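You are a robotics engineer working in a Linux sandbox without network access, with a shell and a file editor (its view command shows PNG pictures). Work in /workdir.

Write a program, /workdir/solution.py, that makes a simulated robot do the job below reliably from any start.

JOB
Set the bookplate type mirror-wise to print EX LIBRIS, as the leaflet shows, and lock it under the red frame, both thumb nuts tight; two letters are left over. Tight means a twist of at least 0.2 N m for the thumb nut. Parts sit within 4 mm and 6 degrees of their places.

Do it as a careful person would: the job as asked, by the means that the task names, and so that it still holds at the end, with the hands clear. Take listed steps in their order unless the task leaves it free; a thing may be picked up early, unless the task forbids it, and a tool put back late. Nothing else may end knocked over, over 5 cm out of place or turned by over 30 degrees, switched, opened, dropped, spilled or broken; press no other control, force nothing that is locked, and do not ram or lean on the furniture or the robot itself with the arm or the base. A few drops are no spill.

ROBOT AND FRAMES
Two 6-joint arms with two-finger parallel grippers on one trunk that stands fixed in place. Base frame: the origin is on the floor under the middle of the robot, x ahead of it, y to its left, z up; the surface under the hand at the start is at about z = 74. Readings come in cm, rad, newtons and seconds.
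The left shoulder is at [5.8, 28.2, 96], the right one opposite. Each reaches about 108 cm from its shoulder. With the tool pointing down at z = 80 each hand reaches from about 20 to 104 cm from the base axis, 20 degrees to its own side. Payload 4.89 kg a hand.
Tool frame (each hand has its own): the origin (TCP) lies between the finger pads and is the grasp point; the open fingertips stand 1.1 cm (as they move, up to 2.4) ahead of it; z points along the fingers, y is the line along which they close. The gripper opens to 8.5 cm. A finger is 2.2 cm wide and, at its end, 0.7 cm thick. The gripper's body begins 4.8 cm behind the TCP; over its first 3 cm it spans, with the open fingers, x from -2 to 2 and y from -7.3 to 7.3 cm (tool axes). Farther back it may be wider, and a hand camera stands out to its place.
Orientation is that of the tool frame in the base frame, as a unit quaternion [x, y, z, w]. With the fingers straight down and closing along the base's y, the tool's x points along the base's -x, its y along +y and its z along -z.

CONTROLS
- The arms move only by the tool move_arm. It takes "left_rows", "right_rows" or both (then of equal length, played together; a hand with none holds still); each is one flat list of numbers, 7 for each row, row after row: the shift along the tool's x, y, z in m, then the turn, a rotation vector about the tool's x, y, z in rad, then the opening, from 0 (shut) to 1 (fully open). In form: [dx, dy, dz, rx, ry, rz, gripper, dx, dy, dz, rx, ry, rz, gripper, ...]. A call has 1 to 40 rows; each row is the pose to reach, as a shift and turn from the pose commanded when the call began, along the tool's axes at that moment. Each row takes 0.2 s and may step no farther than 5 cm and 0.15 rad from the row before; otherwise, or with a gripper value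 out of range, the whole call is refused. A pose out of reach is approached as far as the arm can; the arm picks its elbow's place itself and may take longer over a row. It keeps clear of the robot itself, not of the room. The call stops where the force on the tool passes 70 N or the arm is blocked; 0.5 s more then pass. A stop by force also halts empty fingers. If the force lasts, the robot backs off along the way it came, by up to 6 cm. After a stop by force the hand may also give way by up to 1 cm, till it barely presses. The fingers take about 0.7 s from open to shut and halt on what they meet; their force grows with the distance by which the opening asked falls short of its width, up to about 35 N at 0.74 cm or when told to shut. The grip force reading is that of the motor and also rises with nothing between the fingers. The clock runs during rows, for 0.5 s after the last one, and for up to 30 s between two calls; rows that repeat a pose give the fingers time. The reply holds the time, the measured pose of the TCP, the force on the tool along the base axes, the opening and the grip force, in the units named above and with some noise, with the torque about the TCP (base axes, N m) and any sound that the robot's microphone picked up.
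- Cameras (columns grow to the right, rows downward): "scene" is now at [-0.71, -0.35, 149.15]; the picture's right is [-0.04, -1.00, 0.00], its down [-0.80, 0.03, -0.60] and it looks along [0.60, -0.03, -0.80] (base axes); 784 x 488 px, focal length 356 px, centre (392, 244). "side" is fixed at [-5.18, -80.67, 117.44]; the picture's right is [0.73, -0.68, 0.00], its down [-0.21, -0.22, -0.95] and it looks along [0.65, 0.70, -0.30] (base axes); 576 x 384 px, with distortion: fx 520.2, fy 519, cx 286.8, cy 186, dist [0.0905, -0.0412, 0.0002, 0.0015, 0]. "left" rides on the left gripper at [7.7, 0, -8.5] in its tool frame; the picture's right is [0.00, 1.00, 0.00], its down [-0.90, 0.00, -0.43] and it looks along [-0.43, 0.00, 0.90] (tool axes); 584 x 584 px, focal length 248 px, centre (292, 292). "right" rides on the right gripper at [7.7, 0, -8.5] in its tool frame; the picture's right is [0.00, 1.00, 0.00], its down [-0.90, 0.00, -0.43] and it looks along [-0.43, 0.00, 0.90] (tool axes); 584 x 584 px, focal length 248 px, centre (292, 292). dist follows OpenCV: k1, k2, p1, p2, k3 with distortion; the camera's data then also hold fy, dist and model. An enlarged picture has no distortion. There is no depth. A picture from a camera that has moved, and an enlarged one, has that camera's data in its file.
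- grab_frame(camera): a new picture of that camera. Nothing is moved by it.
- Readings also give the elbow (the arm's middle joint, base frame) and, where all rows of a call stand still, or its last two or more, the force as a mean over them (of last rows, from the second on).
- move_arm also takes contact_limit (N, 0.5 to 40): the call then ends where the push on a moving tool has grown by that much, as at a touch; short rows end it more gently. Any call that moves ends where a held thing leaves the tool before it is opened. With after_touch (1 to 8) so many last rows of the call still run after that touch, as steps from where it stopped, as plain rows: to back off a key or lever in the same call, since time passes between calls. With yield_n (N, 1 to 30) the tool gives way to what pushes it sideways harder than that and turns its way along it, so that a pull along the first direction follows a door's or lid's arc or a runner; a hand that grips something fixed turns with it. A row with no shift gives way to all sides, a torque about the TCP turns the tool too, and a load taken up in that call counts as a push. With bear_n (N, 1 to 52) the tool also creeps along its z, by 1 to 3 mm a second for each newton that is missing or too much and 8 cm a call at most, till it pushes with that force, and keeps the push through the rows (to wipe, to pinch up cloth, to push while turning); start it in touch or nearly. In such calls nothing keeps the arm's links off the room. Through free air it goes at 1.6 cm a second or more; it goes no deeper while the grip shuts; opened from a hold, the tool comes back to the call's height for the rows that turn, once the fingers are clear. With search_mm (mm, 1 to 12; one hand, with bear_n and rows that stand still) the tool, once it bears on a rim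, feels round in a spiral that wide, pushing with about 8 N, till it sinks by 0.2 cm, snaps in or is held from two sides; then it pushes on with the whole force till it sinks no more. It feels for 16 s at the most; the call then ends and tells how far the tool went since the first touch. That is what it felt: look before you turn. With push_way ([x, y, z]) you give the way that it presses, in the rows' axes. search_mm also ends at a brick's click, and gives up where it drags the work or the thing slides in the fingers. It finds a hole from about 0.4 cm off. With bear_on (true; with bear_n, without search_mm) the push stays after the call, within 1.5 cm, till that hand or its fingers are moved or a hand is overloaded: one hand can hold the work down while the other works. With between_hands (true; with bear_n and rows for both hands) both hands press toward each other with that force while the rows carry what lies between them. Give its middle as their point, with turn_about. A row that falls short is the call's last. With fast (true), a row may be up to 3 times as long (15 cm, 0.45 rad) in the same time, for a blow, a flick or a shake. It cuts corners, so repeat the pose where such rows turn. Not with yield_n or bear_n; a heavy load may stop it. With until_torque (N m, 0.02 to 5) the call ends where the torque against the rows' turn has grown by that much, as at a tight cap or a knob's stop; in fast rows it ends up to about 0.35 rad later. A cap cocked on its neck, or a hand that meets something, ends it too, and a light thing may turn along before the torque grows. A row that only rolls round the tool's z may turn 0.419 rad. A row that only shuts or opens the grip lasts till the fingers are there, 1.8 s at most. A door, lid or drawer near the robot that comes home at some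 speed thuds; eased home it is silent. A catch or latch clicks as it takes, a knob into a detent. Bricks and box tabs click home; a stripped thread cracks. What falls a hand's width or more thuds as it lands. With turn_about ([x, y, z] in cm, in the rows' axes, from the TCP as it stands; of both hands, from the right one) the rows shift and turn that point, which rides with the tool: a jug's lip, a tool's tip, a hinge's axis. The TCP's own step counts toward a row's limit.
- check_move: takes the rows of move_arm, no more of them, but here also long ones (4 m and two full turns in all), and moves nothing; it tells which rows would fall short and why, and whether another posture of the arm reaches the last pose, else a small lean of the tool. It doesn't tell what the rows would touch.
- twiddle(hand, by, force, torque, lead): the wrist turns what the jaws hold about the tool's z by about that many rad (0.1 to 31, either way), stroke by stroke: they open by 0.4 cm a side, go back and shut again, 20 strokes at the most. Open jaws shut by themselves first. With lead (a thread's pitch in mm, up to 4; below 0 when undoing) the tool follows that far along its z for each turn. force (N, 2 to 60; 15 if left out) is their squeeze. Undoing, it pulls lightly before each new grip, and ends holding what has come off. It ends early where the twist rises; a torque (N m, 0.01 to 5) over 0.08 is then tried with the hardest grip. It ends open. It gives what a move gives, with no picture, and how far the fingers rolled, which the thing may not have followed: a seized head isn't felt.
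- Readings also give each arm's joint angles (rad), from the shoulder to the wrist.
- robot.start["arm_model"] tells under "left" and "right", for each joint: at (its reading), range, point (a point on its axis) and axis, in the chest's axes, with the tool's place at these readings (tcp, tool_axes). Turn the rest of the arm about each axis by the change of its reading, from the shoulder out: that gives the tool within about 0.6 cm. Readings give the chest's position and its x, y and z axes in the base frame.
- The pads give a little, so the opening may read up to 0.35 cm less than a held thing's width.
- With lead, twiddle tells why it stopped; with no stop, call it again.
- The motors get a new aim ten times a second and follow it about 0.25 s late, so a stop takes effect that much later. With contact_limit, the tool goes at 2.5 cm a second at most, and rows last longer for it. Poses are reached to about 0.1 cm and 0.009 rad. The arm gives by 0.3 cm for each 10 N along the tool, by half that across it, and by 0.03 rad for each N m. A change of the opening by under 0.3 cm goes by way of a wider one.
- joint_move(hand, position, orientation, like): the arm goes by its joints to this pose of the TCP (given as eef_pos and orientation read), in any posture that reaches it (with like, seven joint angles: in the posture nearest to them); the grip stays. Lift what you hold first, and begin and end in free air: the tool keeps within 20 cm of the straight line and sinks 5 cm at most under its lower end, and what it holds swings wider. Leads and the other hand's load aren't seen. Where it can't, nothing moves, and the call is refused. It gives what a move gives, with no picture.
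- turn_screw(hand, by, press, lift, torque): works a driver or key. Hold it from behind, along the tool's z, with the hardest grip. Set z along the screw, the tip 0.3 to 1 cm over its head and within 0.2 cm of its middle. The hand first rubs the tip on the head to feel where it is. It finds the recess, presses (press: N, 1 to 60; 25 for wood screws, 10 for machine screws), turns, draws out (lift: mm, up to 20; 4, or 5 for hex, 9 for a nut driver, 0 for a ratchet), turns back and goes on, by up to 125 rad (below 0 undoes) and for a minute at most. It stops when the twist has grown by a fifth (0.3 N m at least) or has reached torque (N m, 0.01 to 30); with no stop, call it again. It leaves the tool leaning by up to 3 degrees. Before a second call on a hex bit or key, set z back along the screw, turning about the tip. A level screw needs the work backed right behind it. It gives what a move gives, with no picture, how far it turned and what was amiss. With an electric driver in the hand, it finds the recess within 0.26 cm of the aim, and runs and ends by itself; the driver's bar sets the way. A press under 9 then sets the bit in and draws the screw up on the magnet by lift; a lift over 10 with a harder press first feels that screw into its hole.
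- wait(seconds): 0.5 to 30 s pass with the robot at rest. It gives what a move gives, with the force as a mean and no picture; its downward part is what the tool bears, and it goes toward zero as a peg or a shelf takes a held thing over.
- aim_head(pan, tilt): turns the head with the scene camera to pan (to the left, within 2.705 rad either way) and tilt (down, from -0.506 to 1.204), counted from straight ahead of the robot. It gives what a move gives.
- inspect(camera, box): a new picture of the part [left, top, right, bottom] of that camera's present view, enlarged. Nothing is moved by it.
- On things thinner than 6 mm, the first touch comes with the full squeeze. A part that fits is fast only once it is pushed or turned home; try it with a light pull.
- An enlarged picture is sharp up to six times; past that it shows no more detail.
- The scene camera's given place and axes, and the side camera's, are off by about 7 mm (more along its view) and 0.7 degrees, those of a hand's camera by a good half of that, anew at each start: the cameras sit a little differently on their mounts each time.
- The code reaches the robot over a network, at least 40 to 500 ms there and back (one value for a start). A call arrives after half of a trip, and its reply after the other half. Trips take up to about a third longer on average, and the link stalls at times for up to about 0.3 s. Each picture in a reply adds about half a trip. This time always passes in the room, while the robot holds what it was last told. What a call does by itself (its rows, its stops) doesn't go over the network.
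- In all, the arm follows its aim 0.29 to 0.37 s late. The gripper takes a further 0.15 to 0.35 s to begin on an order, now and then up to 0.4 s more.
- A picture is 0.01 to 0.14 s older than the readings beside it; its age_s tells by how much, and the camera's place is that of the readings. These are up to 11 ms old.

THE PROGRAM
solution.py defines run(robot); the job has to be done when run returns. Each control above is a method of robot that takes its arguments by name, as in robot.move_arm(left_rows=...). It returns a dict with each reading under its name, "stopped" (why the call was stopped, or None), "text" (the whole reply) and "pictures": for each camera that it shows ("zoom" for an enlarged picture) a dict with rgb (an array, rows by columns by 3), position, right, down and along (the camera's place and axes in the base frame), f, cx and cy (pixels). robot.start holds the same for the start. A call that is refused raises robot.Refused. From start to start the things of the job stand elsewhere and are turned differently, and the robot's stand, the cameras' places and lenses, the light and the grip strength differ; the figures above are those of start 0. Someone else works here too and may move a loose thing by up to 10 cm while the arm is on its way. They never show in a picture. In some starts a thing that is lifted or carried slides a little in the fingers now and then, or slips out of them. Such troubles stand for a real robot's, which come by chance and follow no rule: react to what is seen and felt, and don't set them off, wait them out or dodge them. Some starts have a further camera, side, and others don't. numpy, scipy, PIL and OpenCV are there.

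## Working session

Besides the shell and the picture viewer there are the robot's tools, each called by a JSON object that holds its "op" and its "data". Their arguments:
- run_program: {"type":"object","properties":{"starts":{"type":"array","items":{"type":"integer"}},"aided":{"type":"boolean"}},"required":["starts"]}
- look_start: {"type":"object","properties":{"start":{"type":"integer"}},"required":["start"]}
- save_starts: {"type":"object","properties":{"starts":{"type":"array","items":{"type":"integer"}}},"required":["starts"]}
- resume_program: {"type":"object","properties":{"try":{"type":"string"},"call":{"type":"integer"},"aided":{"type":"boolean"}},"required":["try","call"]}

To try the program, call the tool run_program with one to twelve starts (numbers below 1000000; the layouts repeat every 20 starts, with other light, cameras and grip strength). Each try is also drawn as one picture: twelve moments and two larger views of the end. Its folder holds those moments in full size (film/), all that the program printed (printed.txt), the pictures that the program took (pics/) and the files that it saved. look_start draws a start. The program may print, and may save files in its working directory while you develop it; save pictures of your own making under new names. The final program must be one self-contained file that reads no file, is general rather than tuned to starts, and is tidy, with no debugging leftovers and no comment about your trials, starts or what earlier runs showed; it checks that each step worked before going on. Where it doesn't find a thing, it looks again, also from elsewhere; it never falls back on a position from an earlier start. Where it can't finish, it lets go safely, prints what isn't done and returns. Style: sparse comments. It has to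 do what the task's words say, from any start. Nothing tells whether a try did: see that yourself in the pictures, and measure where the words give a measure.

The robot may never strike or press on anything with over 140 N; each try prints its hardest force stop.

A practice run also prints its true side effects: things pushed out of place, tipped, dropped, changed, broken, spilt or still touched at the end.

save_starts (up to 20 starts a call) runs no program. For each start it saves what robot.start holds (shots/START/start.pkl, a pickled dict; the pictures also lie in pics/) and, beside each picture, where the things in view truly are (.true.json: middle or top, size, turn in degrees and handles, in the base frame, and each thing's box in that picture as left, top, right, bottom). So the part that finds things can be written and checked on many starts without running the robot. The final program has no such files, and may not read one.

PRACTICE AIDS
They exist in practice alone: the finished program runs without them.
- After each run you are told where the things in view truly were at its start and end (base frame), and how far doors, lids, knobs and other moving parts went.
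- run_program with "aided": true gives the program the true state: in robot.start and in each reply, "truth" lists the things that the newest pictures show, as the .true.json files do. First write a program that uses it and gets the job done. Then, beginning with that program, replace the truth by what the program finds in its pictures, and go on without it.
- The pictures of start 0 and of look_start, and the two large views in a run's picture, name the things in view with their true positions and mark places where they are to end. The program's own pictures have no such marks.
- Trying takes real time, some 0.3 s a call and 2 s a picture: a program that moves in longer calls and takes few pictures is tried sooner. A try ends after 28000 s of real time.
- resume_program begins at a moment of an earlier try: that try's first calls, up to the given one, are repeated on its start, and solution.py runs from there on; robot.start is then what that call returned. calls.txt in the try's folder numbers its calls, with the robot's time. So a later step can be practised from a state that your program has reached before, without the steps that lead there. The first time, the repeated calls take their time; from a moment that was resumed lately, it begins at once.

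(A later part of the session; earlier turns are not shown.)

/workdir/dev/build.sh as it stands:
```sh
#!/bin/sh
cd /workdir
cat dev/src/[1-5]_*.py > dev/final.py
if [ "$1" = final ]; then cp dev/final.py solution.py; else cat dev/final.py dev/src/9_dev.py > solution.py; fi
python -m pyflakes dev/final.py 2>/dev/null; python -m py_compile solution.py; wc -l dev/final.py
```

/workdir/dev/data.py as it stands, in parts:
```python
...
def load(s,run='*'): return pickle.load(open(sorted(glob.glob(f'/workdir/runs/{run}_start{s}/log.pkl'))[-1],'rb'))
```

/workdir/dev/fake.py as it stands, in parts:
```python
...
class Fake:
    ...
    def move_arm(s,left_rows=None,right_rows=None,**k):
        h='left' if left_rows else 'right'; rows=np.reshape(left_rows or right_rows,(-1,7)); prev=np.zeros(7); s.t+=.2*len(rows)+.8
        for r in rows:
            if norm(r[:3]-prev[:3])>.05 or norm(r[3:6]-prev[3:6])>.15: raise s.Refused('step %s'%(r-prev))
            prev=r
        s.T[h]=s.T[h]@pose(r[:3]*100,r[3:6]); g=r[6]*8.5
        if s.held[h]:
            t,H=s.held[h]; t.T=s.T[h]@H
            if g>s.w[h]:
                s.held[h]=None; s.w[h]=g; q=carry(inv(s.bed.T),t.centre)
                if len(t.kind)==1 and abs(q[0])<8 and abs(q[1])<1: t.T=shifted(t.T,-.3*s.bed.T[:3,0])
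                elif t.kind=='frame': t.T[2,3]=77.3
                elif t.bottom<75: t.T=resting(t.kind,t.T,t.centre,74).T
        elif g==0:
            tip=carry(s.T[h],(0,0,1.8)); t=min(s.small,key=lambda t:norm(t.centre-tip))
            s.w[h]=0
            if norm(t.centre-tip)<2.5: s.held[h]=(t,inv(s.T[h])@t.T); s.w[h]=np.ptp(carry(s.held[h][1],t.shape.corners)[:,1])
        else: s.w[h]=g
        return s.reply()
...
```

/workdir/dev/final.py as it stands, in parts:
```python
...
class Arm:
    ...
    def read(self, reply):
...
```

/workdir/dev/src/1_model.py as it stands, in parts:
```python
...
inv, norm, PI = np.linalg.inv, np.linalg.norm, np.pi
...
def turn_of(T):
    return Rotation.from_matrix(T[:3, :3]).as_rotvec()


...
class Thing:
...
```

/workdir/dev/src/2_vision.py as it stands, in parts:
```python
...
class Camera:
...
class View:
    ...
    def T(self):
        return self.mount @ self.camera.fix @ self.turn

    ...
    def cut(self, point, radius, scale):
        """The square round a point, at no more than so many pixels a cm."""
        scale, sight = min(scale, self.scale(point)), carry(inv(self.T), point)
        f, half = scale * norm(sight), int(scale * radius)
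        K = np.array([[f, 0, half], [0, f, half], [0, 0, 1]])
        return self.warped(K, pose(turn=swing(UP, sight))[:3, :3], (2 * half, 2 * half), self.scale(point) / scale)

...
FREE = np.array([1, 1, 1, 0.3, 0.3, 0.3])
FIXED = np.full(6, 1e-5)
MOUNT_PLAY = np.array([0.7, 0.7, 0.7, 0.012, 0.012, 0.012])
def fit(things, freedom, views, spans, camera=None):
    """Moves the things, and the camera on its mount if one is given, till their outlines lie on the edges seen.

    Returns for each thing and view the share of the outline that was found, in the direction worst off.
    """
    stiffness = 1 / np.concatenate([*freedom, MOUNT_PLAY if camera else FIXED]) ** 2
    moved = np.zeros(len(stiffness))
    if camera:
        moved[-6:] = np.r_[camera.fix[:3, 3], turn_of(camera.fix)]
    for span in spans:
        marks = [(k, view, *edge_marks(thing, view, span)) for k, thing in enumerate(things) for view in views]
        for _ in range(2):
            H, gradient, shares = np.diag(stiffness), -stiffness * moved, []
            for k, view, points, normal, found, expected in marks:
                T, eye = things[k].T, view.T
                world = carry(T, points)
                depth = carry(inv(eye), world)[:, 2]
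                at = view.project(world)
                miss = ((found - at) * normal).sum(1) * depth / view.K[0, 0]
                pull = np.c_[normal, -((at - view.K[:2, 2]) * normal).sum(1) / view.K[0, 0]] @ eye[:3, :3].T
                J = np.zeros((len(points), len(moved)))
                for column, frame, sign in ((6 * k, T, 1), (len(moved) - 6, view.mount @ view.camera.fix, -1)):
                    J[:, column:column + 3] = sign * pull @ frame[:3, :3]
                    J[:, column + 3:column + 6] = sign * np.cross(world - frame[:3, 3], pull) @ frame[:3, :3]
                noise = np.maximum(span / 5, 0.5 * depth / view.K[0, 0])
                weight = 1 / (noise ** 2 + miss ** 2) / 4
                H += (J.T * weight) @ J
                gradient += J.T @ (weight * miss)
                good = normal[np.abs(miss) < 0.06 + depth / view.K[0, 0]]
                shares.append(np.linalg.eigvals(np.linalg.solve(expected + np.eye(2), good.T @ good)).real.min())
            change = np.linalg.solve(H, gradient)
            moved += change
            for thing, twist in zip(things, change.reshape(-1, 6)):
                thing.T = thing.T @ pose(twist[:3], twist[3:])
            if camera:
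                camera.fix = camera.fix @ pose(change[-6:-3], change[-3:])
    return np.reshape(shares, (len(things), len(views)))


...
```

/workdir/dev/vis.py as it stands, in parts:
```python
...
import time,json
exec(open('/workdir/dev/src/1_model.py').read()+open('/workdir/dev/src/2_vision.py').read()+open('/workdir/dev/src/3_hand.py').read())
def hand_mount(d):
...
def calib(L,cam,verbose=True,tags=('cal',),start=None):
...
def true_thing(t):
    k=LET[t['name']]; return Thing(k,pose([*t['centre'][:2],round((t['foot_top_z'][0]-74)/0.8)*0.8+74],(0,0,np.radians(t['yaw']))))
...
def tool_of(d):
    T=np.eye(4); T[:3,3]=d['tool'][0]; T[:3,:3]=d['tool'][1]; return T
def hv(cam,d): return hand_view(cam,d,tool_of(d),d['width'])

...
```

```bash
cd /workdir; python - <<'E'
p='dev/src/2_vision.py'; s=open(p).read()
s=s.replace('''    Returns for each thing and view the share of the outline that was found, in the direction worst off.
    """
    stiffness = 1 / np.concatenate([*freedom, MOUNT_PLAY if camera else FIXED]) ** 2
    moved = np.zeros(len(stiffness))
''','''    With a camera, one more unknown is by how many pixels blur makes things swell.
    Returns for each thing and view the share of the outline that was found, in the direction worst off.
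    """
    stiffness = 1 / np.concatenate([*freedom, [0.5 if camera else 1e-5], MOUNT_PLAY if camera else FIXED]) ** 2
    moved = np.zeros(len(stiffness))
''')
s=s.replace("miss = ((found - at) * normal).sum(1) * depth / view.K[0, 0]","miss = (((found - at) * normal).sum(1) - moved[-7]) * depth / view.K[0, 0]")
s=s.replace('''                J = np.zeros((len(points), len(moved)))
''','''                J = np.zeros((len(points), len(moved)))
                J[:, -7] = depth / view.K[0, 0]
''')
s=s.replace("zip(things, change.reshape(-1, 6))","zip(things, change[:-7].reshape(-1, 6))")
open(p,'w').write(s)
p='dev/fake.py'; s=open(p).read(); s=s.replace("-.3*s.bed.T[:3,0]","-.3*_ST['job'].bed.T[:3,0]"); open(p,'w').write(s)
E
dev/build.sh
cat > /tmp/e.py <<'E'
exec(open('dev/vis.py').read())
P=pickle.load(open('/tmp/P.pkl','rb'))
for s in (24,25,27,32,37,38):
    L=load(s); old=P[s][0]; new=Camera(); calib(L,new,False)
    for cam in(old,new):
        R=[]
        for d in L:
            if d['tag'] in('look','near') and d['cam']=='left' and not d['thing']['tilt'] and any(t['name']==d['thing']['name'] and norm(np.array(t['centre'])-d['thing']['centre'])<.3 for t in d['truth']):
                th=true_thing(d['thing']); v=hv(cam,d).cut(th.centre,4,36); t=Thing(th.kind,th.T); fit([t],[FREE],[v],(.4,.3,.2,.15,.1))
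                R.append(tool_of(d)[:3,:3].T@(t.centre-th.centre))
        print(s,cam.fix[:3,3],np.degrees(turn_of(cam.fix)),np.median(R,0))
E
export OMP_NUM_THREADS=1 OPENBLAS_NUM_THREADS=1; python /tmp/e.py & timeout 500 python dev/fake.py 0 2>&1 | tail -20 | cut -c1-200; wait; grep cal /tmp/fake/0/dev.txt; tail -42 /tmp/fake/0/dev.txt | grep -v -e feel -e align| cut -c1-200
```

```text
1475 dev/final.py
seed 0
The forme is set and locked.
t 769.9999999999997 real 79
  36    cal left [ 0.   -0.13  0.26] [-0.09 -0.01  0.01] bed@[51.51 -9.8  76.41] tilt0 yaw2.0 q0.00 
 369   cal right [ 0.01 -0.12  0.26] [-0.06 -0.01 -0.05] bed@[51.51 -9.8  76.41] tilt0 yaw2.0 q0.00 
 386   hold #218 [-0.03  0.02 -0.08] [ 0.   -0.19 -0.04] w 5.025345642696344 q1.00 
 386   check_bed #219 bed[ 0.   -0.02  0.  ][ 0.   -0.   -0.06]|0.98 B-0.00-0.01+0|0.89 R+0.02-0.01+0|0.92 I+0.00-0.01+0|0.93 S-0.01-0.00-0|0.92
 397   check_bed #225 bed[-0.01  0.02  0.  ][0.   0.   0.05]|0.98 E+0.04+0.01-0|0.66 X+0.07+0.00-0|0.73 *+0.05-0.01+0|0.78 L+0.01+0.00-0|0.80 I-0.00-0.00+0|0.85 B+0.00-0.00-0|0.78 R+0.00+0.00+1|0.76 I
 397   check_frame #225 frame[ 0.05 -0.02  3.48][ 0.66  0.7  -0.02]|0.99
 397  > start_nut #225
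 401   exam1 #227 0.97 nut@[ 58.79 -31.2   75.46] tilt0 yaw-6.3 q0.97 
 401   > pick #227 r nut@[ 58.79 -31.2   75.46] tilt0 yaw-6.3 q0.97  
 404    exam2 #230 0.97 nut@[ 58.8  -31.2   75.34] tilt0 yaw-6.2 q0.98 
 412   hold #234 [-0.07 -0.01 -0.1 ] [ 0.01  0.42 -0.  ] w 2.7124045051400874 q0.98 
 412   check_bed #235 bed[ 0.03 -0.01  0.  ][-0.   -0.   -0.01]|0.98 E-0.04+0.03+0|0.67 X+0.01+0.02+0|0.81 *-0.09+0.05-0|0.79 L-0.04+0.02-0|0.83 I-0.10+0.03+0|0.85 B-0.08+0.02+0|0.84 R-0.06+0.03-0|0.8
 418   > tighten_nut #239
 579    twiddle torque None [array([61.43, -9.46, 81.38])] 0 
 581    check_bed #243 bed[0.01 0.01 0.  ][-0.    0.   -0.08]|0.98 E-0.05+0.03-0|0.62 X-0.00+0.02-0|0.77 *-0.09+0.04-1|0.77 L-0.04+0.02-0|0.80 I-0.10+0.02-0|0.82 B-0.09+0.01-0|0.82 R-0.06+0.01+0|0.82 
 581    check_frame #243 frame[-0.13 -0.05  3.46][ 0.52 -0.35 -0.  ]|0.99
 581  nuts {9.9: np.float64(3.5952286449966664)}
 581  > start_nut #243
 585   exam1 #245 0.94 nut@[ 51.57 -33.7   74.76] tilt0 yaw5.4 q0.94 
 585   > pick #245 r nut@[ 51.57 -33.7   74.76] tilt0 yaw5.4 q0.94  
 588    exam2 #247 0.97 nut@[ 51.61 -33.7   74.5 ] tilt0 yaw3.4 q0.97 
 595   hold #251 [-0.05 -0.01 -0.08] [ 0.    0.17 -0.  ] w 2.712049913090249 q0.98 
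 595   check_bed #252 bed[-0.05 -0.    0.  ][-0.    0.    0.05]|0.98
 601   > tighten_nut #256
 763    twiddle torque None [array([ 41.6 , -10.15,  81.38])] 0 
 765    check_bed #260 bed[-0.    0.01  0.  ][-0.    0.    0.01]|0.98
 765    check_frame #260 frame[-0.09 -0.05  3.5 ][ 1.98 -0.1   0.03]|0.99
 765  nuts {9.9: np.float64(3.5952286449966664), -9.9: np.float64(3.5930027744705626)}Traceback (most recent call last):
  File "/tmp/e.py", line 4, in <module>
    L=load(s); old=P[s][0]; new=Camera(); calib(L,new,False)
                                          ~~~~~^^^^^^^^^^^^^
  File "<string>", line 25, in calib
TypeError: find_flat() got an unexpected keyword argument 'near'
```

```bash
cd /workdir; ls dev dev/src; cat dev/build.sh; cat dev/src/1_model.py
```

```text
dev:
ba.py
base.py
bedfit.py
build.sh
data.py
fake.py
final.py
sheet.py
src
vis.py

dev/src:
1_model.py
2_vision.py
3_hand.py
4_plan.py
5_job.py
9_dev.py
#!/bin/sh
cd /workdir
cat dev/src/[1-5]_*.py > dev/final.py
if [ "$1" = final ]; then cp dev/final.py solution.py; else cat dev/final.py dev/src/9_dev.py > solution.py; fi
python -m pyflakes dev/final.py 2>/dev/null; python -m py_compile solution.py; wc -l dev/final.py
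"""Sets the bookplate type mirror-wise, lays the red frame over it and tightens both thumb nuts.

Lengths are in cm, angles in rad, poses are 4 x 4 matrices in the base frame. Things are found by
fitting drawn models of them to the pictures; each hand camera is first calibrated on the type bed.
"""
import collections
import contextlib
import copy
import functools
import itertools

import cv2
import numpy as np
from scipy.optimize import linear_sum_assignment
from scipy.spatial.transform import Rotation

inv, norm, PI = np.linalg.inv, np.linalg.norm, np.pi

TABLE = 74.0
LINE = "EX*LIBRIS"
SPARE = "FP"
WIDTH = {"E": 1.7, "X": 2.1, "*": 1.5, "L": 1.6, "I": 1.2, "B": 1.9, "R": 2.0, "S": 1.8, "F": 1.4, "P": 2.2}
SYMMETRIC = "X*IS"

# Measures of the bed: heights above the table, distances from its middle.
CHANNEL_FLOOR, BED_TOP, BOSS_TOP, FRAME_TOP, THREAD_START, STUD_TOP = 1.4, 2.1, 3.3, 3.9, 4.57, 5.1
CHANNEL_END, STUD = 7.56, 9.9


class Trouble(Exception):
    """A step did not work; it may be tried again."""


# ---------------------------------------------------------------- geometry

def pose(position=(0, 0, 0), turn=(0, 0, 0)):
    T = np.eye(4)
    T[:3, :3] = cv2.Rodrigues(np.array(turn, float))[0]
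    T[:3, 3] = position
    return T


def spin(angle):
    return pose(turn=(0, 0, angle))


def shifted(T, offset):
    return pose(offset) @ T


def carry(T, points):
    return np.asarray(points, float) @ T[:3, :3].T + T[:3, 3]


def turn_of(T):
    return Rotation.from_matrix(T[:3, :3]).as_rotvec()


def heading(T):
    return np.arctan2(T[1, 0], T[0, 0])


def wrap(angle):
    return (angle + PI) % (2 * PI) - PI


def unit(vector):
    return vector / max(norm(vector), 1e-9)


def swing(a, b):
    """The shortest turn that takes direction a to direction b."""
    axis = np.cross(a, b)
    return unit(axis) * np.arctan2(norm(axis), np.dot(a, b))


def apart(A, B):
    """Distance and angle between two poses."""
    return norm(A[:3, 3] - B[:3, 3]), np.arccos(np.clip(((A[:3, :3] * B[:3, :3]).sum() - 1) / 2, -1, 1))


def blend(A, B, share):
    return shifted(A @ pose(turn=share * turn_of(inv(A) @ B)), share * (B[:3, 3] - A[:3, 3]))


def box(x0, x1, y0, y1, z0, z1):
    low, high = np.array([x0, y0, z0], float), np.array([x1, y1, z1], float)
    return pose((low + high) / 2), (high - low) / 2


UP = np.array([0.0, 0.0, 1.0])
DOWN = pose(turn=(0, PI, 0))
ON_SIDE, ON_END = pose(turn=(0, PI / 2, 0)), pose(turn=(PI / 2, 0, 0))


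# ---------------------------------------------------------------- models

WOOD, INK, BRASS, RED, BROWN, STEEL, PAPER, SHINY = range(1, 9)


def rectangle(x, y):
    return np.array([(x, y), (-x, y), (-x, -y), (x, -y)], float)


def circle(radius, x=0.0, sides=14):
    a = np.arange(sides) * 2 * PI / sides
    return np.c_[x + radius * np.cos(a), radius * np.sin(a)]


def bowl(stem, left, top, bottom):
    a = np.linspace(0, PI, 9)
    arc = np.c_[0.1 + (left - 0.1) * np.sin(a), (top + bottom) / 2 + (top - bottom) / 2 * np.cos(a)]
    return [(stem, top), *arc, (stem, bottom)]


def glyph(letter):
    """The outline rings of a mirrored letter, from the middle lines of its strokes."""
    if letter == "*":
        half = np.array([(0.6, 0), (0.13, 0.16), (0, 0.88), (-0.13, 0.16)])
        return [np.r_[half, -half]]
    h, edge = 0.73, WIDTH[letter] / 2 - 0.2
    stem = [(edge - 0.15, 0.88), (edge - 0.15, -0.88)]
    curve = np.array([(-0.6, 0.43), (-0.35, 0.65), (0, h), (0.35, 0.65), (0.52, 0.5), (0.55, 0.35), (0.47, 0.19),
                      (0.28, 0.06)])
    strokes = {
        "E": [stem, [(edge, h), (-edge, h)], [(edge, 0), (-0.45, 0)], [(edge, -h), (-edge, -h)]],
        "F": [stem, [(edge, h), (-edge, h)], [(edge, 0), (-0.36, 0)]],
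        "L": [stem, [(edge, -h), (-edge, -h)]],
        "I": [[(0, h), (0, -h)], [(0.3, h), (-0.3, h)], [(0.3, -h), (-0.3, -h)]],
        "X": [[(0.73, 0.83), (-0.73, -0.83)], [(-0.73, 0.83), (0.73, -0.83)]],
        "B": [stem, bowl(edge, -0.61, h, 0), bowl(edge, -0.61, 0, -h)],
        "R": [stem, bowl(edge, -0.65, h, -0.03), [(0.07, -0.07), (-0.61, -0.79)]],
        "P": [stem, bowl(edge, -0.75, h, -0.12)],
        "S": [np.r_[curve, -curve[::-1]]],
    }[letter]
    canvas = np.zeros((177, 241), np.uint8)
    for stroke in strokes:
        points = np.array(stroke) * 100 + (120, 88)
            side = (b - a)[::-1] * (1, -1) * 15 / norm(b - a)
            cv2.fillConvexPoly(canvas, np.int32(np.round([a + side, b + side, b - side, a - side])), 1)
        for x, y in points[1:-1]:
            cv2.circle(canvas, (round(x), round(y)), 15, 1, -1)
    rings = cv2.findContours(canvas, cv2.RETR_LIST, cv2.CHAIN_APPROX_NONE)[0]
    return [(cv2.approxPolyDP(ring, 1.8, True)[::-1, 0] - (120, 88)) / 100 for ring in rings]


class Shape:
    """Prisms stacked along z, each (rings, bottom, top, colour), with the solid to the left of each ring."""

    def __init__(self, prisms, boxes=None, spacing=0.2, rim=(13, 0.5), edgeless=SHINY):
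        self.prisms, self.rim = prisms, rim
        self.colours = [c for c in dict.fromkeys(p[3] for p in prisms) if c != SHINY]
        self.corners = np.array([(x, y, z) for rings, z0, z1, _ in prisms for x, y in rings[0] for z in (z0, z1)])
        low, high = self.corners.min(0), self.corners.max(0)
        self.middle, self.radius = (low + high) / 2, norm(high - low) / 2
        self.boxes = boxes or [(pose(self.middle), (high - low) / 2)]
        edges = []
        for rings, z0, z1, colour in prisms:
            for ring in rings if colour != edgeless else []:
                sides = np.roll(ring, -1, 0) - ring
                out = np.c_[sides[:, 1], -sides[:, 0], 0 * sides[:, 0]] / norm(sides, axis=1)[:, None]
                for i, (corner, side) in enumerate(zip(ring, sides)):
                    for start, step, face in (((*corner, z0), (*side, 0), -UP), ((*corner, z1), (*side, 0), UP),
                                              ((*corner, z0), (0, 0, z1 - z0), out[i - 1])):
                        count = int(norm(step) / spacing + 0.4)
                        edges += [(*(start + np.array(step) * (k + 0.5) / count), *(step / norm(step)), *out[i], *face,
                                   colour) for k in range(count)]
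        self.points, self.tangents, self.face_a, self.face_b, colour = np.split(np.array(edges), [3, 6, 9, 12], 1)
        self.edge_colour = colour[:, 0].astype(int)


def block_shape(letter):
    """Rounded edges make a block look slightly smaller than it is."""
    w, e = WIDTH[letter] / 2, 0.025
    return Shape([([rectangle(w - e, 1.3 - e)], e, 1.9, WOOD), ([rectangle(w - e, 1.05 - e)], 1.9, 2.7, WOOD),
                  (glyph(letter), 2.7, 2.9, INK)], [box(-w, w, -1.3, 1.3, 0, 2.9)])


def face_shape(letter):
    """What shows of a block in the line."""
    return Shape([([rectangle(WIDTH[letter] / 2, 1.0)], 2.69, 2.7, WOOD), (glyph(letter), 2.7, 2.9, INK)],
                 spacing=0.12, rim=(1, 0), edgeless=WOOD)


LEAN = pose(turn=(PI / 2 - 0.47, 0, 0))
SHAPES = {letter: block_shape(letter) for letter in WIDTH}
SHAPES.update(
    {"face " + letter: face_shape(letter) for letter in LINE},
    nut=Shape([([circle(0.8)], 0, 0.5, BRASS), ([circle(1.39)], 0.5, 1.5, BRASS),
               ([circle(0.33)], -0.01, 0, INK), ([circle(0.33)], 1.5, 1.51, INK)], spacing=0.15),
    frame=Shape([([rectangle(11.4, 2.5), rectangle(7.65, 1.1)[::-1], circle(0.37, STUD)[::-1],
                   circle(0.37, -STUD)[::-1]], 0, 0.6, RED)], spacing=0.3),
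    bed=Shape([([rectangle(11.6, 3.5)], 0.28, BED_TOP, STEEL)]
              + [([circle(0.95, x)], BED_TOP, BOSS_TOP, SHINY) for x in (STUD, -STUD)]
              + [([circle(0.4, x)], BOSS_TOP, STUD_TOP, SHINY) for x in (STUD, -STUD)],
              [box(-11.6, 11.6, -3.5, 3.5, 0, BED_TOP)]
              + [box(x - r, x + r, -r, r, 0, top) for x in (STUD, -STUD) for r, top in ((0.9, BOSS_TOP), (0.3, STUD_TOP))],
              spacing=0.35, rim=(31, 1.0)),
    board=Shape([([rectangle(14, 6.5)], 0, 0.8, BROWN)],
                [box(-14, 14, -6.5, 6.5, 0, 0.8)]
                + [box(-13, 13, y - 0.2, y + 0.2, 0, 1.1) for y in (-5.25, -1.75, 1.75, 5.25)], spacing=0.4),
    rest=Shape([([rectangle(12, 7)], 0, 0.8, BROWN)],
               [box(-12, 12, -7, 7, 0, 0.8)] + [box(x - 0.5, x + 0.5, -0.8, 6.8, 0, 2) for x in (-4.7, 4.7)],
               spacing=0.4),
    leaflet=Shape([([rectangle(21, 14.85) + (0, 14.85)], -0.3, 0, PAPER)], [box(-21, 21, 0, 29.7, -12, 0)], spacing=0.6),
)


class Thing:
    def __init__(self, kind, T):
        self.kind, self.T = kind, T
        self.score, self.quality, self.scores = 0.0, 0.0, {}

    @property
    def shape(self):
        return SHAPES[self.kind]

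    @property
    def centre(self):
        return carry(self.T, self.shape.middle)

    @property
    def bottom(self):
        return carry(self.T, self.shape.corners)[:, 2].min()

    @property
    def tilt(self):
        return np.arccos(np.clip(self.T[2, 2], -1, 1))


def resting(kind, turn, place, level):
    """A thing turned by the given pose, with its middle over the place and its lowest point on the level."""
    thing = Thing(kind, turn.copy())
    thing.T[:3, 3] += np.r_[place[:2] - thing.centre[:2], level - thing.bottom]
    return thing
```

```bash
cd /workdir; cat dev/src/2_vision.py
```

```text
# ---------------------------------------------------------------- vision

class Camera:
    def __init__(self):
        self.fix, self.white, self.calibrated = np.eye(4), None, False


def lens(picture):
    return np.array([[picture["f"], 0, picture["cx"] - 0.5], [0, picture["f"], picture["cy"] - 0.5], [0, 0, 1]])


def mount_of(picture):
    turn = Rotation.from_matrix(np.array([picture[axis] for axis in ("right", "down", "along")]).T)
    return pose(picture["position"], turn.as_rotvec())


def patch(strength, grey, least):
    """Positive where a hue is strong for the brightness, out to where its strength has fallen to half."""
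    excess = (strength / (grey + 0.02) - least) / 0.05
    core = cv2.morphologyEx((excess > 0).astype(np.uint8), cv2.MORPH_OPEN, np.ones((2, 2)))
    peak = cv2.dilate(strength * core, np.ones((5, 5)))
    return np.where(peak > 0, np.maximum(excess, (strength - peak / 2) / (0.2 * peak + 1e-6)), -1)


def colour_evidence(light):
    """For each colour a map that is positive where the picture shows it and negative where not."""
    def all_of(*terms):
        return np.clip(np.minimum.reduce(terms), -1, 1).astype(np.float32)

    r, g, b = cv2.split(cv2.GaussianBlur(light, (0, 0), 0.6))
    grey = (r + g + b) / 3
    paleness = cv2.GaussianBlur(2 * g - r - b + 0.037 * grey, (0, 0), 1.0) / (grey + 0.02) / 0.015
    warm = patch(r - b, grey, 0.3)
    stroke = (0.62 - grey / (cv2.morphologyEx(grey, cv2.MORPH_CLOSE, np.ones((9, 9))) + 1e-3)) / 0.1
    ink = np.maximum.reduce([stroke, (0.2 - grey) / 0.04, np.minimum(-warm, (0.45 - grey) / 0.08)])
    brass = all_of(patch(g - b, grey, 0.55), (0.7 * grey - r + g) / 0.03)
    red = all_of(patch(r - g, grey, 0.55), (0.35 * grey - g + b) / 0.03)
    plain = -cv2.dilate(np.maximum(brass, red), np.ones((5, 5)))
    return {WOOD: all_of(warm, paleness, plain, -ink),
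            INK: all_of(ink),
            BRASS: all_of(brass, -ink),
            RED: red,
            BROWN: all_of(warm, -paleness, plain),
            STEEL: (0.72 - grey) / 0.2 - 2 * np.clip(warm + 1, 0, 2),
            PAPER: 6 * (cv2.morphologyEx(grey, cv2.MORPH_CLOSE, np.ones((5, 5))) - 1)}


class View:
    """A picture, scaled so that the table is 1, with its camera. Pixels that are not `seen` count for nothing."""

    def __init__(self, camera, mount, K, light, seen, turn=np.eye(4)):
        self.camera, self.mount, self.K, self.light, self.seen, self.turn = camera, mount, K, light, seen, turn
        self.evidence = colour_evidence(light)

    @property
    def T(self):
        return self.mount @ self.camera.fix @ self.turn

    def project(self, points, T=np.eye(4)):
        local = carry(inv(self.T) @ T, points) @ self.K.T
        return local[..., :2] / np.maximum(local[..., 2:], 0.5)

    def scale(self, point):
        return self.K[0, 0] / max(carry(inv(self.T), point)[2], 0.5)

    def ground(self, pixel, level):
        T = self.T
        ray = T[:3, :3] @ inv(self.K) @ np.r_[pixel, 1]
        return T[:3, 3] + ray * (level - T[2, 3]) / min(ray[2], -1e-3)

    def shows(self, points):
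        return sample(self.seen, self.project(points)[None])[0] > 0.9

    def warped(self, K, R, size, shrink):
        H, window = K @ R.T @ inv(self.K), (int(shrink) // 2 * 2 + 1,) * 2
        light, seen = (cv2.warpPerspective(cv2.blur(image, window), H, size) for image in (self.light, self.seen))
        turn = self.turn.copy()
        turn[:3, :3] = turn[:3, :3] @ R
        return View(self.camera, self.mount, K, light, seen, turn)

    def cut(self, point, radius, scale):
        """The square round a point, at no more than so many pixels a cm."""
        scale, sight = min(scale, self.scale(point)), carry(inv(self.T), point)
        f, half = scale * norm(sight), int(scale * radius)
        K = np.array([[f, 0, half], [0, f, half], [0, 0, 1]])
        return self.warped(K, pose(turn=swing(UP, sight))[:3, :3], (2 * half, 2 * half), self.scale(point) / scale)

    def without(self, things, sparing=None):
        """The view with these things blanked out, but for where the spared thing stands before them."""
        labels = np.zeros(self.seen.shape, np.uint8)
        for thing in sorted(things + [sparing] * bool(sparing), key=lambda t: -norm(t.centre - self.T[:3, 3])):
            layer = np.zeros_like(labels) if thing is sparing else labels
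            draw(thing, self, layer)
            if thing is sparing:
                labels[layer > 0] = 0
        view = copy.copy(self)
        view.seen = self.seen * (cv2.dilate(labels, np.ones((3, 3))) == 0)
        return view


def overhead(eye, area, level, scale):
    """Lens, turn and picture size for a camera at the eye that looks straight down on a level area."""
    (x0, x1, y0, y1), (x, y, z) = area, eye[:3, 3]
    f = scale * (z - level)
    K = np.array([[f, 0, scale * (y1 - y)], [0, f, scale * (x1 - x)], [0, 0, 1]])
    return K, eye[:3, :3].T @ [[0, -1, 0], [-1, 0, 0], [0, 0, -1]], (int(scale * (y1 - y0)), int(scale * (x1 - x0)))


def sample(image, pixels):
    return cv2.remap(image, pixels.astype(np.float32), None, cv2.INTER_LINEAR)


def view_of(camera, picture, mount=None):
    rgb = picture["rgb"]
    return View(camera, mount_of(picture) if mount is None else mount, lens(picture),
                np.float32(rgb / camera.white), np.ones(rgb.shape[:2], np.float32))


def table_colour(rgb):
    pixels = cv2.resize(rgb, None, fx=0.25, fy=0.25, interpolation=cv2.INTER_AREA).reshape(-1, 3).astype(float)
    pixels = pixels[np.ptp(pixels, axis=1) < 0.25 * pixels.max(1)]
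    return np.median(pixels[pixels.sum(1) > 0.75 * np.percentile(pixels.sum(1), 85)], axis=0)


WORK_AREA = (24, 102, -62, 70)


def table_map(camera, pictures, scale):
    """Scene pictures joined into the one that the same camera would take looking straight down."""
    mount = mount_of(pictures[0])
    turn = np.eye(4)
    K, turn[:3, :3], size = overhead(mount, WORK_AREA, TABLE, scale)
    rgb, seen = np.zeros((*size[::-1], 3), np.uint8), np.zeros(size[::-1], np.float32)
    for picture in pictures:
        H = K @ turn[:3, :3].T @ inv(lens(picture))
        inside = cv2.warpPerspective(np.ones(picture["rgb"].shape[:2], np.float32), H, size) > 0.999
        rgb[inside] = cv2.warpPerspective(picture["rgb"], H, size, flags=cv2.INTER_CUBIC,
                                          borderMode=cv2.BORDER_REPLICATE)[inside]
        seen[inside] = 1
    if camera.white is None:
        camera.white = table_colour(rgb)
    return View(camera, mount, K, np.float32(rgb / camera.white), seen, turn)


def draw(thing, view, labels, origin=(0, 0), zoom=1):
    to_camera = inv(view.T) @ thing.T
    P = view.K @ to_camera[:3]
    eye = -to_camera[:3, 2] @ to_camera[:3, 3]

    def pixels(ring, z):
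        u = ring @ P[:, :2].T + (z * P[:, 2] + P[:, 3])
        return ((u[:, :2] / np.maximum(u[:, 2:], 0.5) - origin + 0.5) * 16 * zoom - 8).astype(np.int32)

    for rings, z0, z1, colour in sorted(thing.shape.prisms, key=lambda p: -max(p[1] - eye, eye - p[2])):
        ends = [(pixels(ring, z0), pixels(ring, z1)) for ring in rings]
        if colour in (INK, RED):
            for t in np.linspace(0, 1, min(np.abs(ends[0][0] - ends[0][1]).max() // 40 + 2, 10)):
                cv2.fillPoly(labels, [np.int32(a + t * (b - a)) for a, b in ends], colour, shift=4)
        else:
            cv2.fillConvexPoly(labels, cv2.convexHull(np.concatenate(ends[0])), colour, shift=4)


def portrait(thing, view, zoom=1, rim=5):
    """The thing's colours as the view would show them, and the pixel of the portrait's corner."""
    corners = np.clip(view.project(thing.shape.corners, thing.T), -20, np.add(view.seen.shape[::-1], 20))
    origin = np.floor(corners.min(0)).astype(int) - rim
    labels = np.zeros(zoom * (np.ceil(corners.max(0)).astype(int) + rim + 1 - origin)[::-1], np.uint8)
    draw(thing, view, labels, origin, zoom)
    return labels, origin


def pattern(thing, view):
    """Weights for the thing's colours: positive on it, negative in a rim round it."""
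    labels, origin = portrait(thing, view, zoom=3)
    weights = [np.float32(labels == colour) for colour in thing.shape.colours]
    width, weight = thing.shape.rim
    weights[0] -= weight * ((cv2.dilate(labels, np.ones((width, width))) > 0) & (labels == 0))
    return np.dstack([cv2.resize(w, None, fx=1 / 3, fy=1 / 3, interpolation=cv2.INTER_AREA) for w in weights]), origin


def agreement(thing, view):
    """The area in cm2 by which the view bears the thing out, and the most that it could be."""
    weights, origin = pattern(thing, view)
    grid = np.dstack(np.meshgrid(*[o + np.arange(n) for o, n in zip(origin, weights.shape[1::-1])]))
    weights *= sample(view.seen, grid)[..., None] / view.scale(thing.centre) ** 2
    evidence = np.dstack([sample(view.evidence[colour], grid) for colour in thing.shape.colours])
    return np.array([(weights * np.clip(evidence, -1, 1)).sum(), np.abs(weights).sum()])


def slide(guesses, view, reach):
    """Moves each guess to the place within reach that matches best; returns the guesses, best first."""
    margin = int(reach * view.scale(guesses[0].centre)) + 1
    border = margin + 30
    evidence = np.dstack([view.evidence[colour] * view.seen for colour in guesses[0].shape.colours])
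    evidence = np.pad(np.clip(evidence, -1, 1), ((border, border), (border, border), (0, 0)))
    for guess in guesses:
        weights, (x, y) = pattern(guess, view)
        x, y = x + border - margin, y + border - margin
        part = evidence[y:y + weights.shape[0] + 2 * margin, x:x + weights.shape[1] + 2 * margin]
        _, guess.score, _, step = cv2.minMaxLoc(cv2.matchTemplate(part, weights, cv2.TM_CCORR))
        centre = guess.centre
        guess.T = shifted(guess.T, view.ground(view.project(centre) + step - margin, centre[2]) - centre)
    return sorted(guesses, key=lambda guess: -guess.score)


def edge_marks(thing, view, span):
    """Points of the thing's outlines, their normals in the picture and where the picture has the edge."""
    shape = thing.shape
    sight = carry(inv(thing.T), view.T[:3, 3]) - shape.points
    keep = (sight * shape.face_a).sum(1) * (sight * shape.face_b).sum(1) < 0
    points, colour = shape.points[keep], shape.edge_colour[keep]
    at = view.project(points, thing.T)
    along = view.project(points + 0.01 * shape.tangents[keep], thing.T) - at
    out = view.project(points + 0.01 * (shape.face_a + shape.face_b)[keep], thing.T) - at
    normal = along[:, ::-1] * (1, -1) / (norm(along, axis=1)[:, None] + 1e-9)
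    normal *= np.sign((normal * out).sum(1))[:, None]

    labels, origin = portrait(thing, view)
    probes = (at - origin)[:, None] + normal[:, None] * np.array([-1.2, 2.2])[:, None]
    inside, outside = cv2.remap(labels, probes.astype(np.float32), None, cv2.INTER_NEAREST).T
    step = max(span * view.scale(thing.centre) / 6, 0.6)
    line = at[:, None] + normal[:, None] * (step * np.arange(-8, 9))[:, None]
    profile = np.zeros(line.shape[:2], np.float32)
    for c in shape.colours:
        profile += sample(view.evidence[c], line) * ((inside == c) * 1.0 - (outside == c))[:, None]
    drop = profile[:, :-4] + 2 * profile[:, 1:-3] - 2 * profile[:, 3:-1] - profile[:, 4:]
    peak = (drop * (1 - (np.arange(-6, 7) / 10) ** 2)).argmax(1)
    before, top, after = (drop[np.arange(len(at)), np.clip(peak + k, 0, 12)] for k in (-1, 0, 1))
    offset = step * (peak - 6 + np.clip(0.5 * (after - before) / (np.abs(2 * top - before - after) + 1e-6), -1, 1))
    expected = (inside == colour) & (outside != colour) & (outside != SHINY)
    expected &= sample(view.seen, line[:, 4:-4]).min(1) > 0.9
    found = expected & (top > 0.6) & (peak > 0) & (peak < 12)
    return points[found], normal[found], (at + normal * offset[:, None])[found], normal[expected].T @ normal[expected]


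def flat(thing, height=1e-3):
    """The freedom of a thing that rests on one of its faces: it may shift, and turn about the vertical."""
    upright = np.abs(thing.T[2, :3]) > 0.7
    return np.r_[np.where(upright, height, 2), np.where(upright, 0.5, 1e-5)]


FREE = np.array([1, 1, 1, 0.3, 0.3, 0.3])
FIXED = np.full(6, 1e-5)
MOUNT_PLAY = np.array([0.7, 0.7, 0.7, 0.012, 0.012, 0.012])


def fit(things, freedom, views, spans, camera=None):
    """Moves the things, and the camera on its mount if one is given, till their outlines lie on the edges seen.

    With a camera, one more unknown is by how many pixels blur makes things swell.
    Returns for each thing and view the share of the outline that was found, in the direction worst off.
    """
    stiffness = 1 / np.concatenate([*freedom, [0.5 if camera else 1e-5], MOUNT_PLAY if camera else FIXED]) ** 2
    moved = np.zeros(len(stiffness))
    if camera:
        moved[-6:] = np.r_[camera.fix[:3, 3], turn_of(camera.fix)]
    for span in spans:
        marks = [(k, view, *edge_marks(thing, view, span)) for k, thing in enumerate(things) for view in views]
        for _ in range(2):
            H, gradient, shares = np.diag(stiffness), -stiffness * moved, []
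            for k, view, points, normal, found, expected in marks:
                T, eye = things[k].T, view.T
                world = carry(T, points)
                depth = carry(inv(eye), world)[:, 2]
                at = view.project(world)
                miss = (((found - at) * normal).sum(1) - moved[-7]) * depth / view.K[0, 0]
                pull = np.c_[normal, -((at - view.K[:2, 2]) * normal).sum(1) / view.K[0, 0]] @ eye[:3, :3].T
                J = np.zeros((len(points), len(moved)))
                J[:, -7] = depth / view.K[0, 0]
                for column, frame, sign in ((6 * k, T, 1), (len(moved) - 6, view.mount @ view.camera.fix, -1)):
                    J[:, column:column + 3] = sign * pull @ frame[:3, :3]
                    J[:, column + 3:column + 6] = sign * np.cross(world - frame[:3, 3], pull) @ frame[:3, :3]
                noise = np.maximum(span / 5, 0.5 * depth / view.K[0, 0])
                weight = 1 / (noise ** 2 + miss ** 2) / 4
                H += (J.T * weight) @ J
                gradient += J.T @ (weight * miss)
                good = normal[np.abs(miss) < 0.06 + depth / view.K[0, 0]]
                shares.append(np.linalg.eigvals(np.linalg.solve(expected + np.eye(2), good.T @ good)).real.min())
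            change = np.linalg.solve(H, gradient)
            moved += change
            for thing, twist in zip(things, change[:-7].reshape(-1, 6)):
                thing.T = thing.T @ pose(twist[:3], twist[3:])
            if camera:
                camera.fix = camera.fix @ pose(change[-6:-3], change[-3:])
    return np.reshape(shares, (len(things), len(views)))


def find_flat(kind, view, levels):
    """The best match for a long flat thing anywhere in the map of the table, or None."""
    middle, reach = np.array([63, 4, TABLE]), 60
    coarse = view.warped(*overhead(view.T, (-13, 139, -72, 80), TABLE, 2.5), view.scale(middle) / 2.5)
    guesses = [resting(kind, spin(a), middle, z) for a in np.arange(0, PI, PI / 36) for z in levels]
    thing = slide(guesses, coarse, reach)[0]
    fit([thing], [flat(thing)], [view], (2, 1.2, 0.6, 0.4))
    return thing if judged(thing, [view]).quality > 0.45 else None


def find_front_edge(view):
    """The x at which the bare table begins."""
    points = np.array([[(x, y, TABLE) for y in range(-20, 21)] for x in np.arange(WORK_AREA[0] + 1, 60, 0.5)])
    bare = (sample(view.light, view.project(points)).min(2) > 0.7).mean(1) > 0.7
    return points[np.argmax(bare[:-1] & bare[1:]), 0, 0]


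def find_leaflet(view):
    """The leaflet is the bright card that leans back behind the work, roughly facing the robot."""
    t = np.linspace(-0.95, 0.95, 14)
    rim = np.r_[np.c_[t * 21, 0 * t], np.c_[t * 21, 0 * t + 29.7], np.c_[0 * t + 21, 14.85 * (1 + t)],
                np.c_[0 * t - 21, 14.85 * (1 + t)]]
    out = np.repeat([(0, -1), (0, 1), (1, 0), (-1, 0)], len(t), axis=0)
    probes = np.c_[np.r_[rim - 0.8 * out, rim + 0.8 * out], np.zeros(2 * len(rim))]
    places = np.array([(x, y, TABLE) for x in np.arange(55, 105, 1.2) for y in np.arange(-40, 40, 0.8)])
    best = 0.1, None
    for angle in np.radians(np.arange(-114, -65, 4)):
        turn = spin(angle) @ LEAN
        inside, outside = np.split(sample(view.evidence[PAPER], view.project(places[:, None] + carry(turn, probes))), 2, 1)
        scores = np.clip(inside - outside, -0.6, 0.6).mean(1)
        if scores.max() > best[0]:
            best = scores.max(), Thing("leaflet", shifted(turn, places[scores.argmax()]))
    return best[1]


def guesses_at(colour, place, level, stance):
    turns = [spin(a) for a in np.arange(0, 2 * PI, PI / 10)]
    leans = [pose(turn=0.35 * turn[:3, 0]) for turn in turns[::5]]
    if colour == BRASS:
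        faces = {"standing": [turns[0], DOWN], "lying": [turn @ ON_SIDE for turn in turns],
                 "leaning": [lean @ face for lean in leans for face in (turns[0], DOWN)]}[stance]
        return [resting("nut", face, place, level) for face in faces]
    if stance == "lying":
        faces = [turn @ face for face in (ON_SIDE, ON_END) for turn in turns] + [turn @ DOWN for turn in turns[:10]]
        return [resting(letter, face, place, level) for letter in "IEX" for face in faces]
    return [resting(letter, turn @ lean, place, level) for letter in WIDTH
            for turn in turns[:10 if letter in SYMMETRIC else 20]
            for lean in (leans if stance == "leaning" else turns[:1])]


def lookalikes(thing):
    """The other blocks that could lie just so."""
    return [resting(letter, thing.T @ spin(a), thing.centre, thing.bottom) for letter in WIDTH
            for a in (0, PI)[:1 if letter in SYMMETRIC else 2] if thing.kind != "nut"]


def recognise(colour, place, level, views, former=None):
    """The block or nut that best explains the views round a place, with a score for each kind."""
    coarse = views[0].cut(place, 4.5, 12)
    fine = [view.cut(place, 4.5, 24) for view in views]
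    height = 0.3 if len(views) > 1 else 0.02

    def settled(guess, spans=(0.6, 0.35, 0.2)):
        fit([guess], [flat(guess, height)], fine, spans)
        return judged(guess, fine)

    def loosened(guess):
        guess = Thing(guess.kind, guess.T)
        fit([guess], [FREE * np.repeat([2 * height + 0.25, 1], 3)], fine, (0.6, 0.6, 0.45, 0.3, 0.2))
        return judged(guess, fine)

    def ranked():
        """A thing more likely rests on a face than not."""
        return sorted(tried, key=lambda guess: 0.3 * (np.abs(guess.T[2, :3]).max() < 0.99999) - guess.score)

    tried = [loosened(former)] if former else []
    for stance, good_enough in (("standing", 0.87), ("lying", 0.8), ("leaning", 0)):
        tried += [settled(guess) for guess in slide(guesses_at(colour, place, level, stance), coarse, 1.4)[:6]]
        if ranked()[0].quality > good_enough > 0.85:
            break
        tried += [loosened(guess) for guess in sorted(tried[-6:], key=lambda guess: -guess.score)[:3]]
        if ranked()[0].quality > good_enough:
            break
    tried += [settled(guess, (0.45, 0.2)) for guess in lookalikes(ranked()[0])]
    tried += [loosened(ranked()[0])]
    best = ranked()[0]
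    best.scores = {guess.kind: min(guess.score - best.score, 0) for guess in sorted(tried, key=lambda g: g.score)}
    return best


def judged(thing, views):
    support, most = np.mean([agreement(thing, view) for view in views], axis=0)
    thing.score, thing.quality = support, support / max(most, 1.0)
    return thing


def blobs(view, colour):
    """The pixels at which the view shows patches of a colour that are of the size of a block or nut."""
    mask = (view.evidence[colour] > 0.2) & (view.seen > 0.9)
    mask = cv2.morphologyEx(mask.astype(np.uint8), cv2.MORPH_OPEN, np.ones((3, 3)))
    if colour == WOOD:
        mask |= cv2.morphologyEx(mask, cv2.MORPH_CLOSE, np.ones((7, 7))) & (view.evidence[INK] > -0.5)
    count, labels, stats, middles = cv2.connectedComponentsWithStats(mask)
    found = []
    for k in sorted(range(1, count), key=lambda k: -stats[k, cv2.CC_STAT_AREA]):
        area = stats[k, cv2.CC_STAT_AREA] / view.scale(view.ground(middles[k], TABLE + 1.5)) ** 2
        if 1.5 < area < 50:
            pixels = np.argwhere(labels == k)[:, ::-1].astype(np.float32)
            parts = min(int(area / 15) + 1, 4)
            found += list(cv2.kmeans(pixels, parts, None, (3, 20, 0.1), 2, cv2.KMEANS_PP_CENTERS)[2])
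    return found
```

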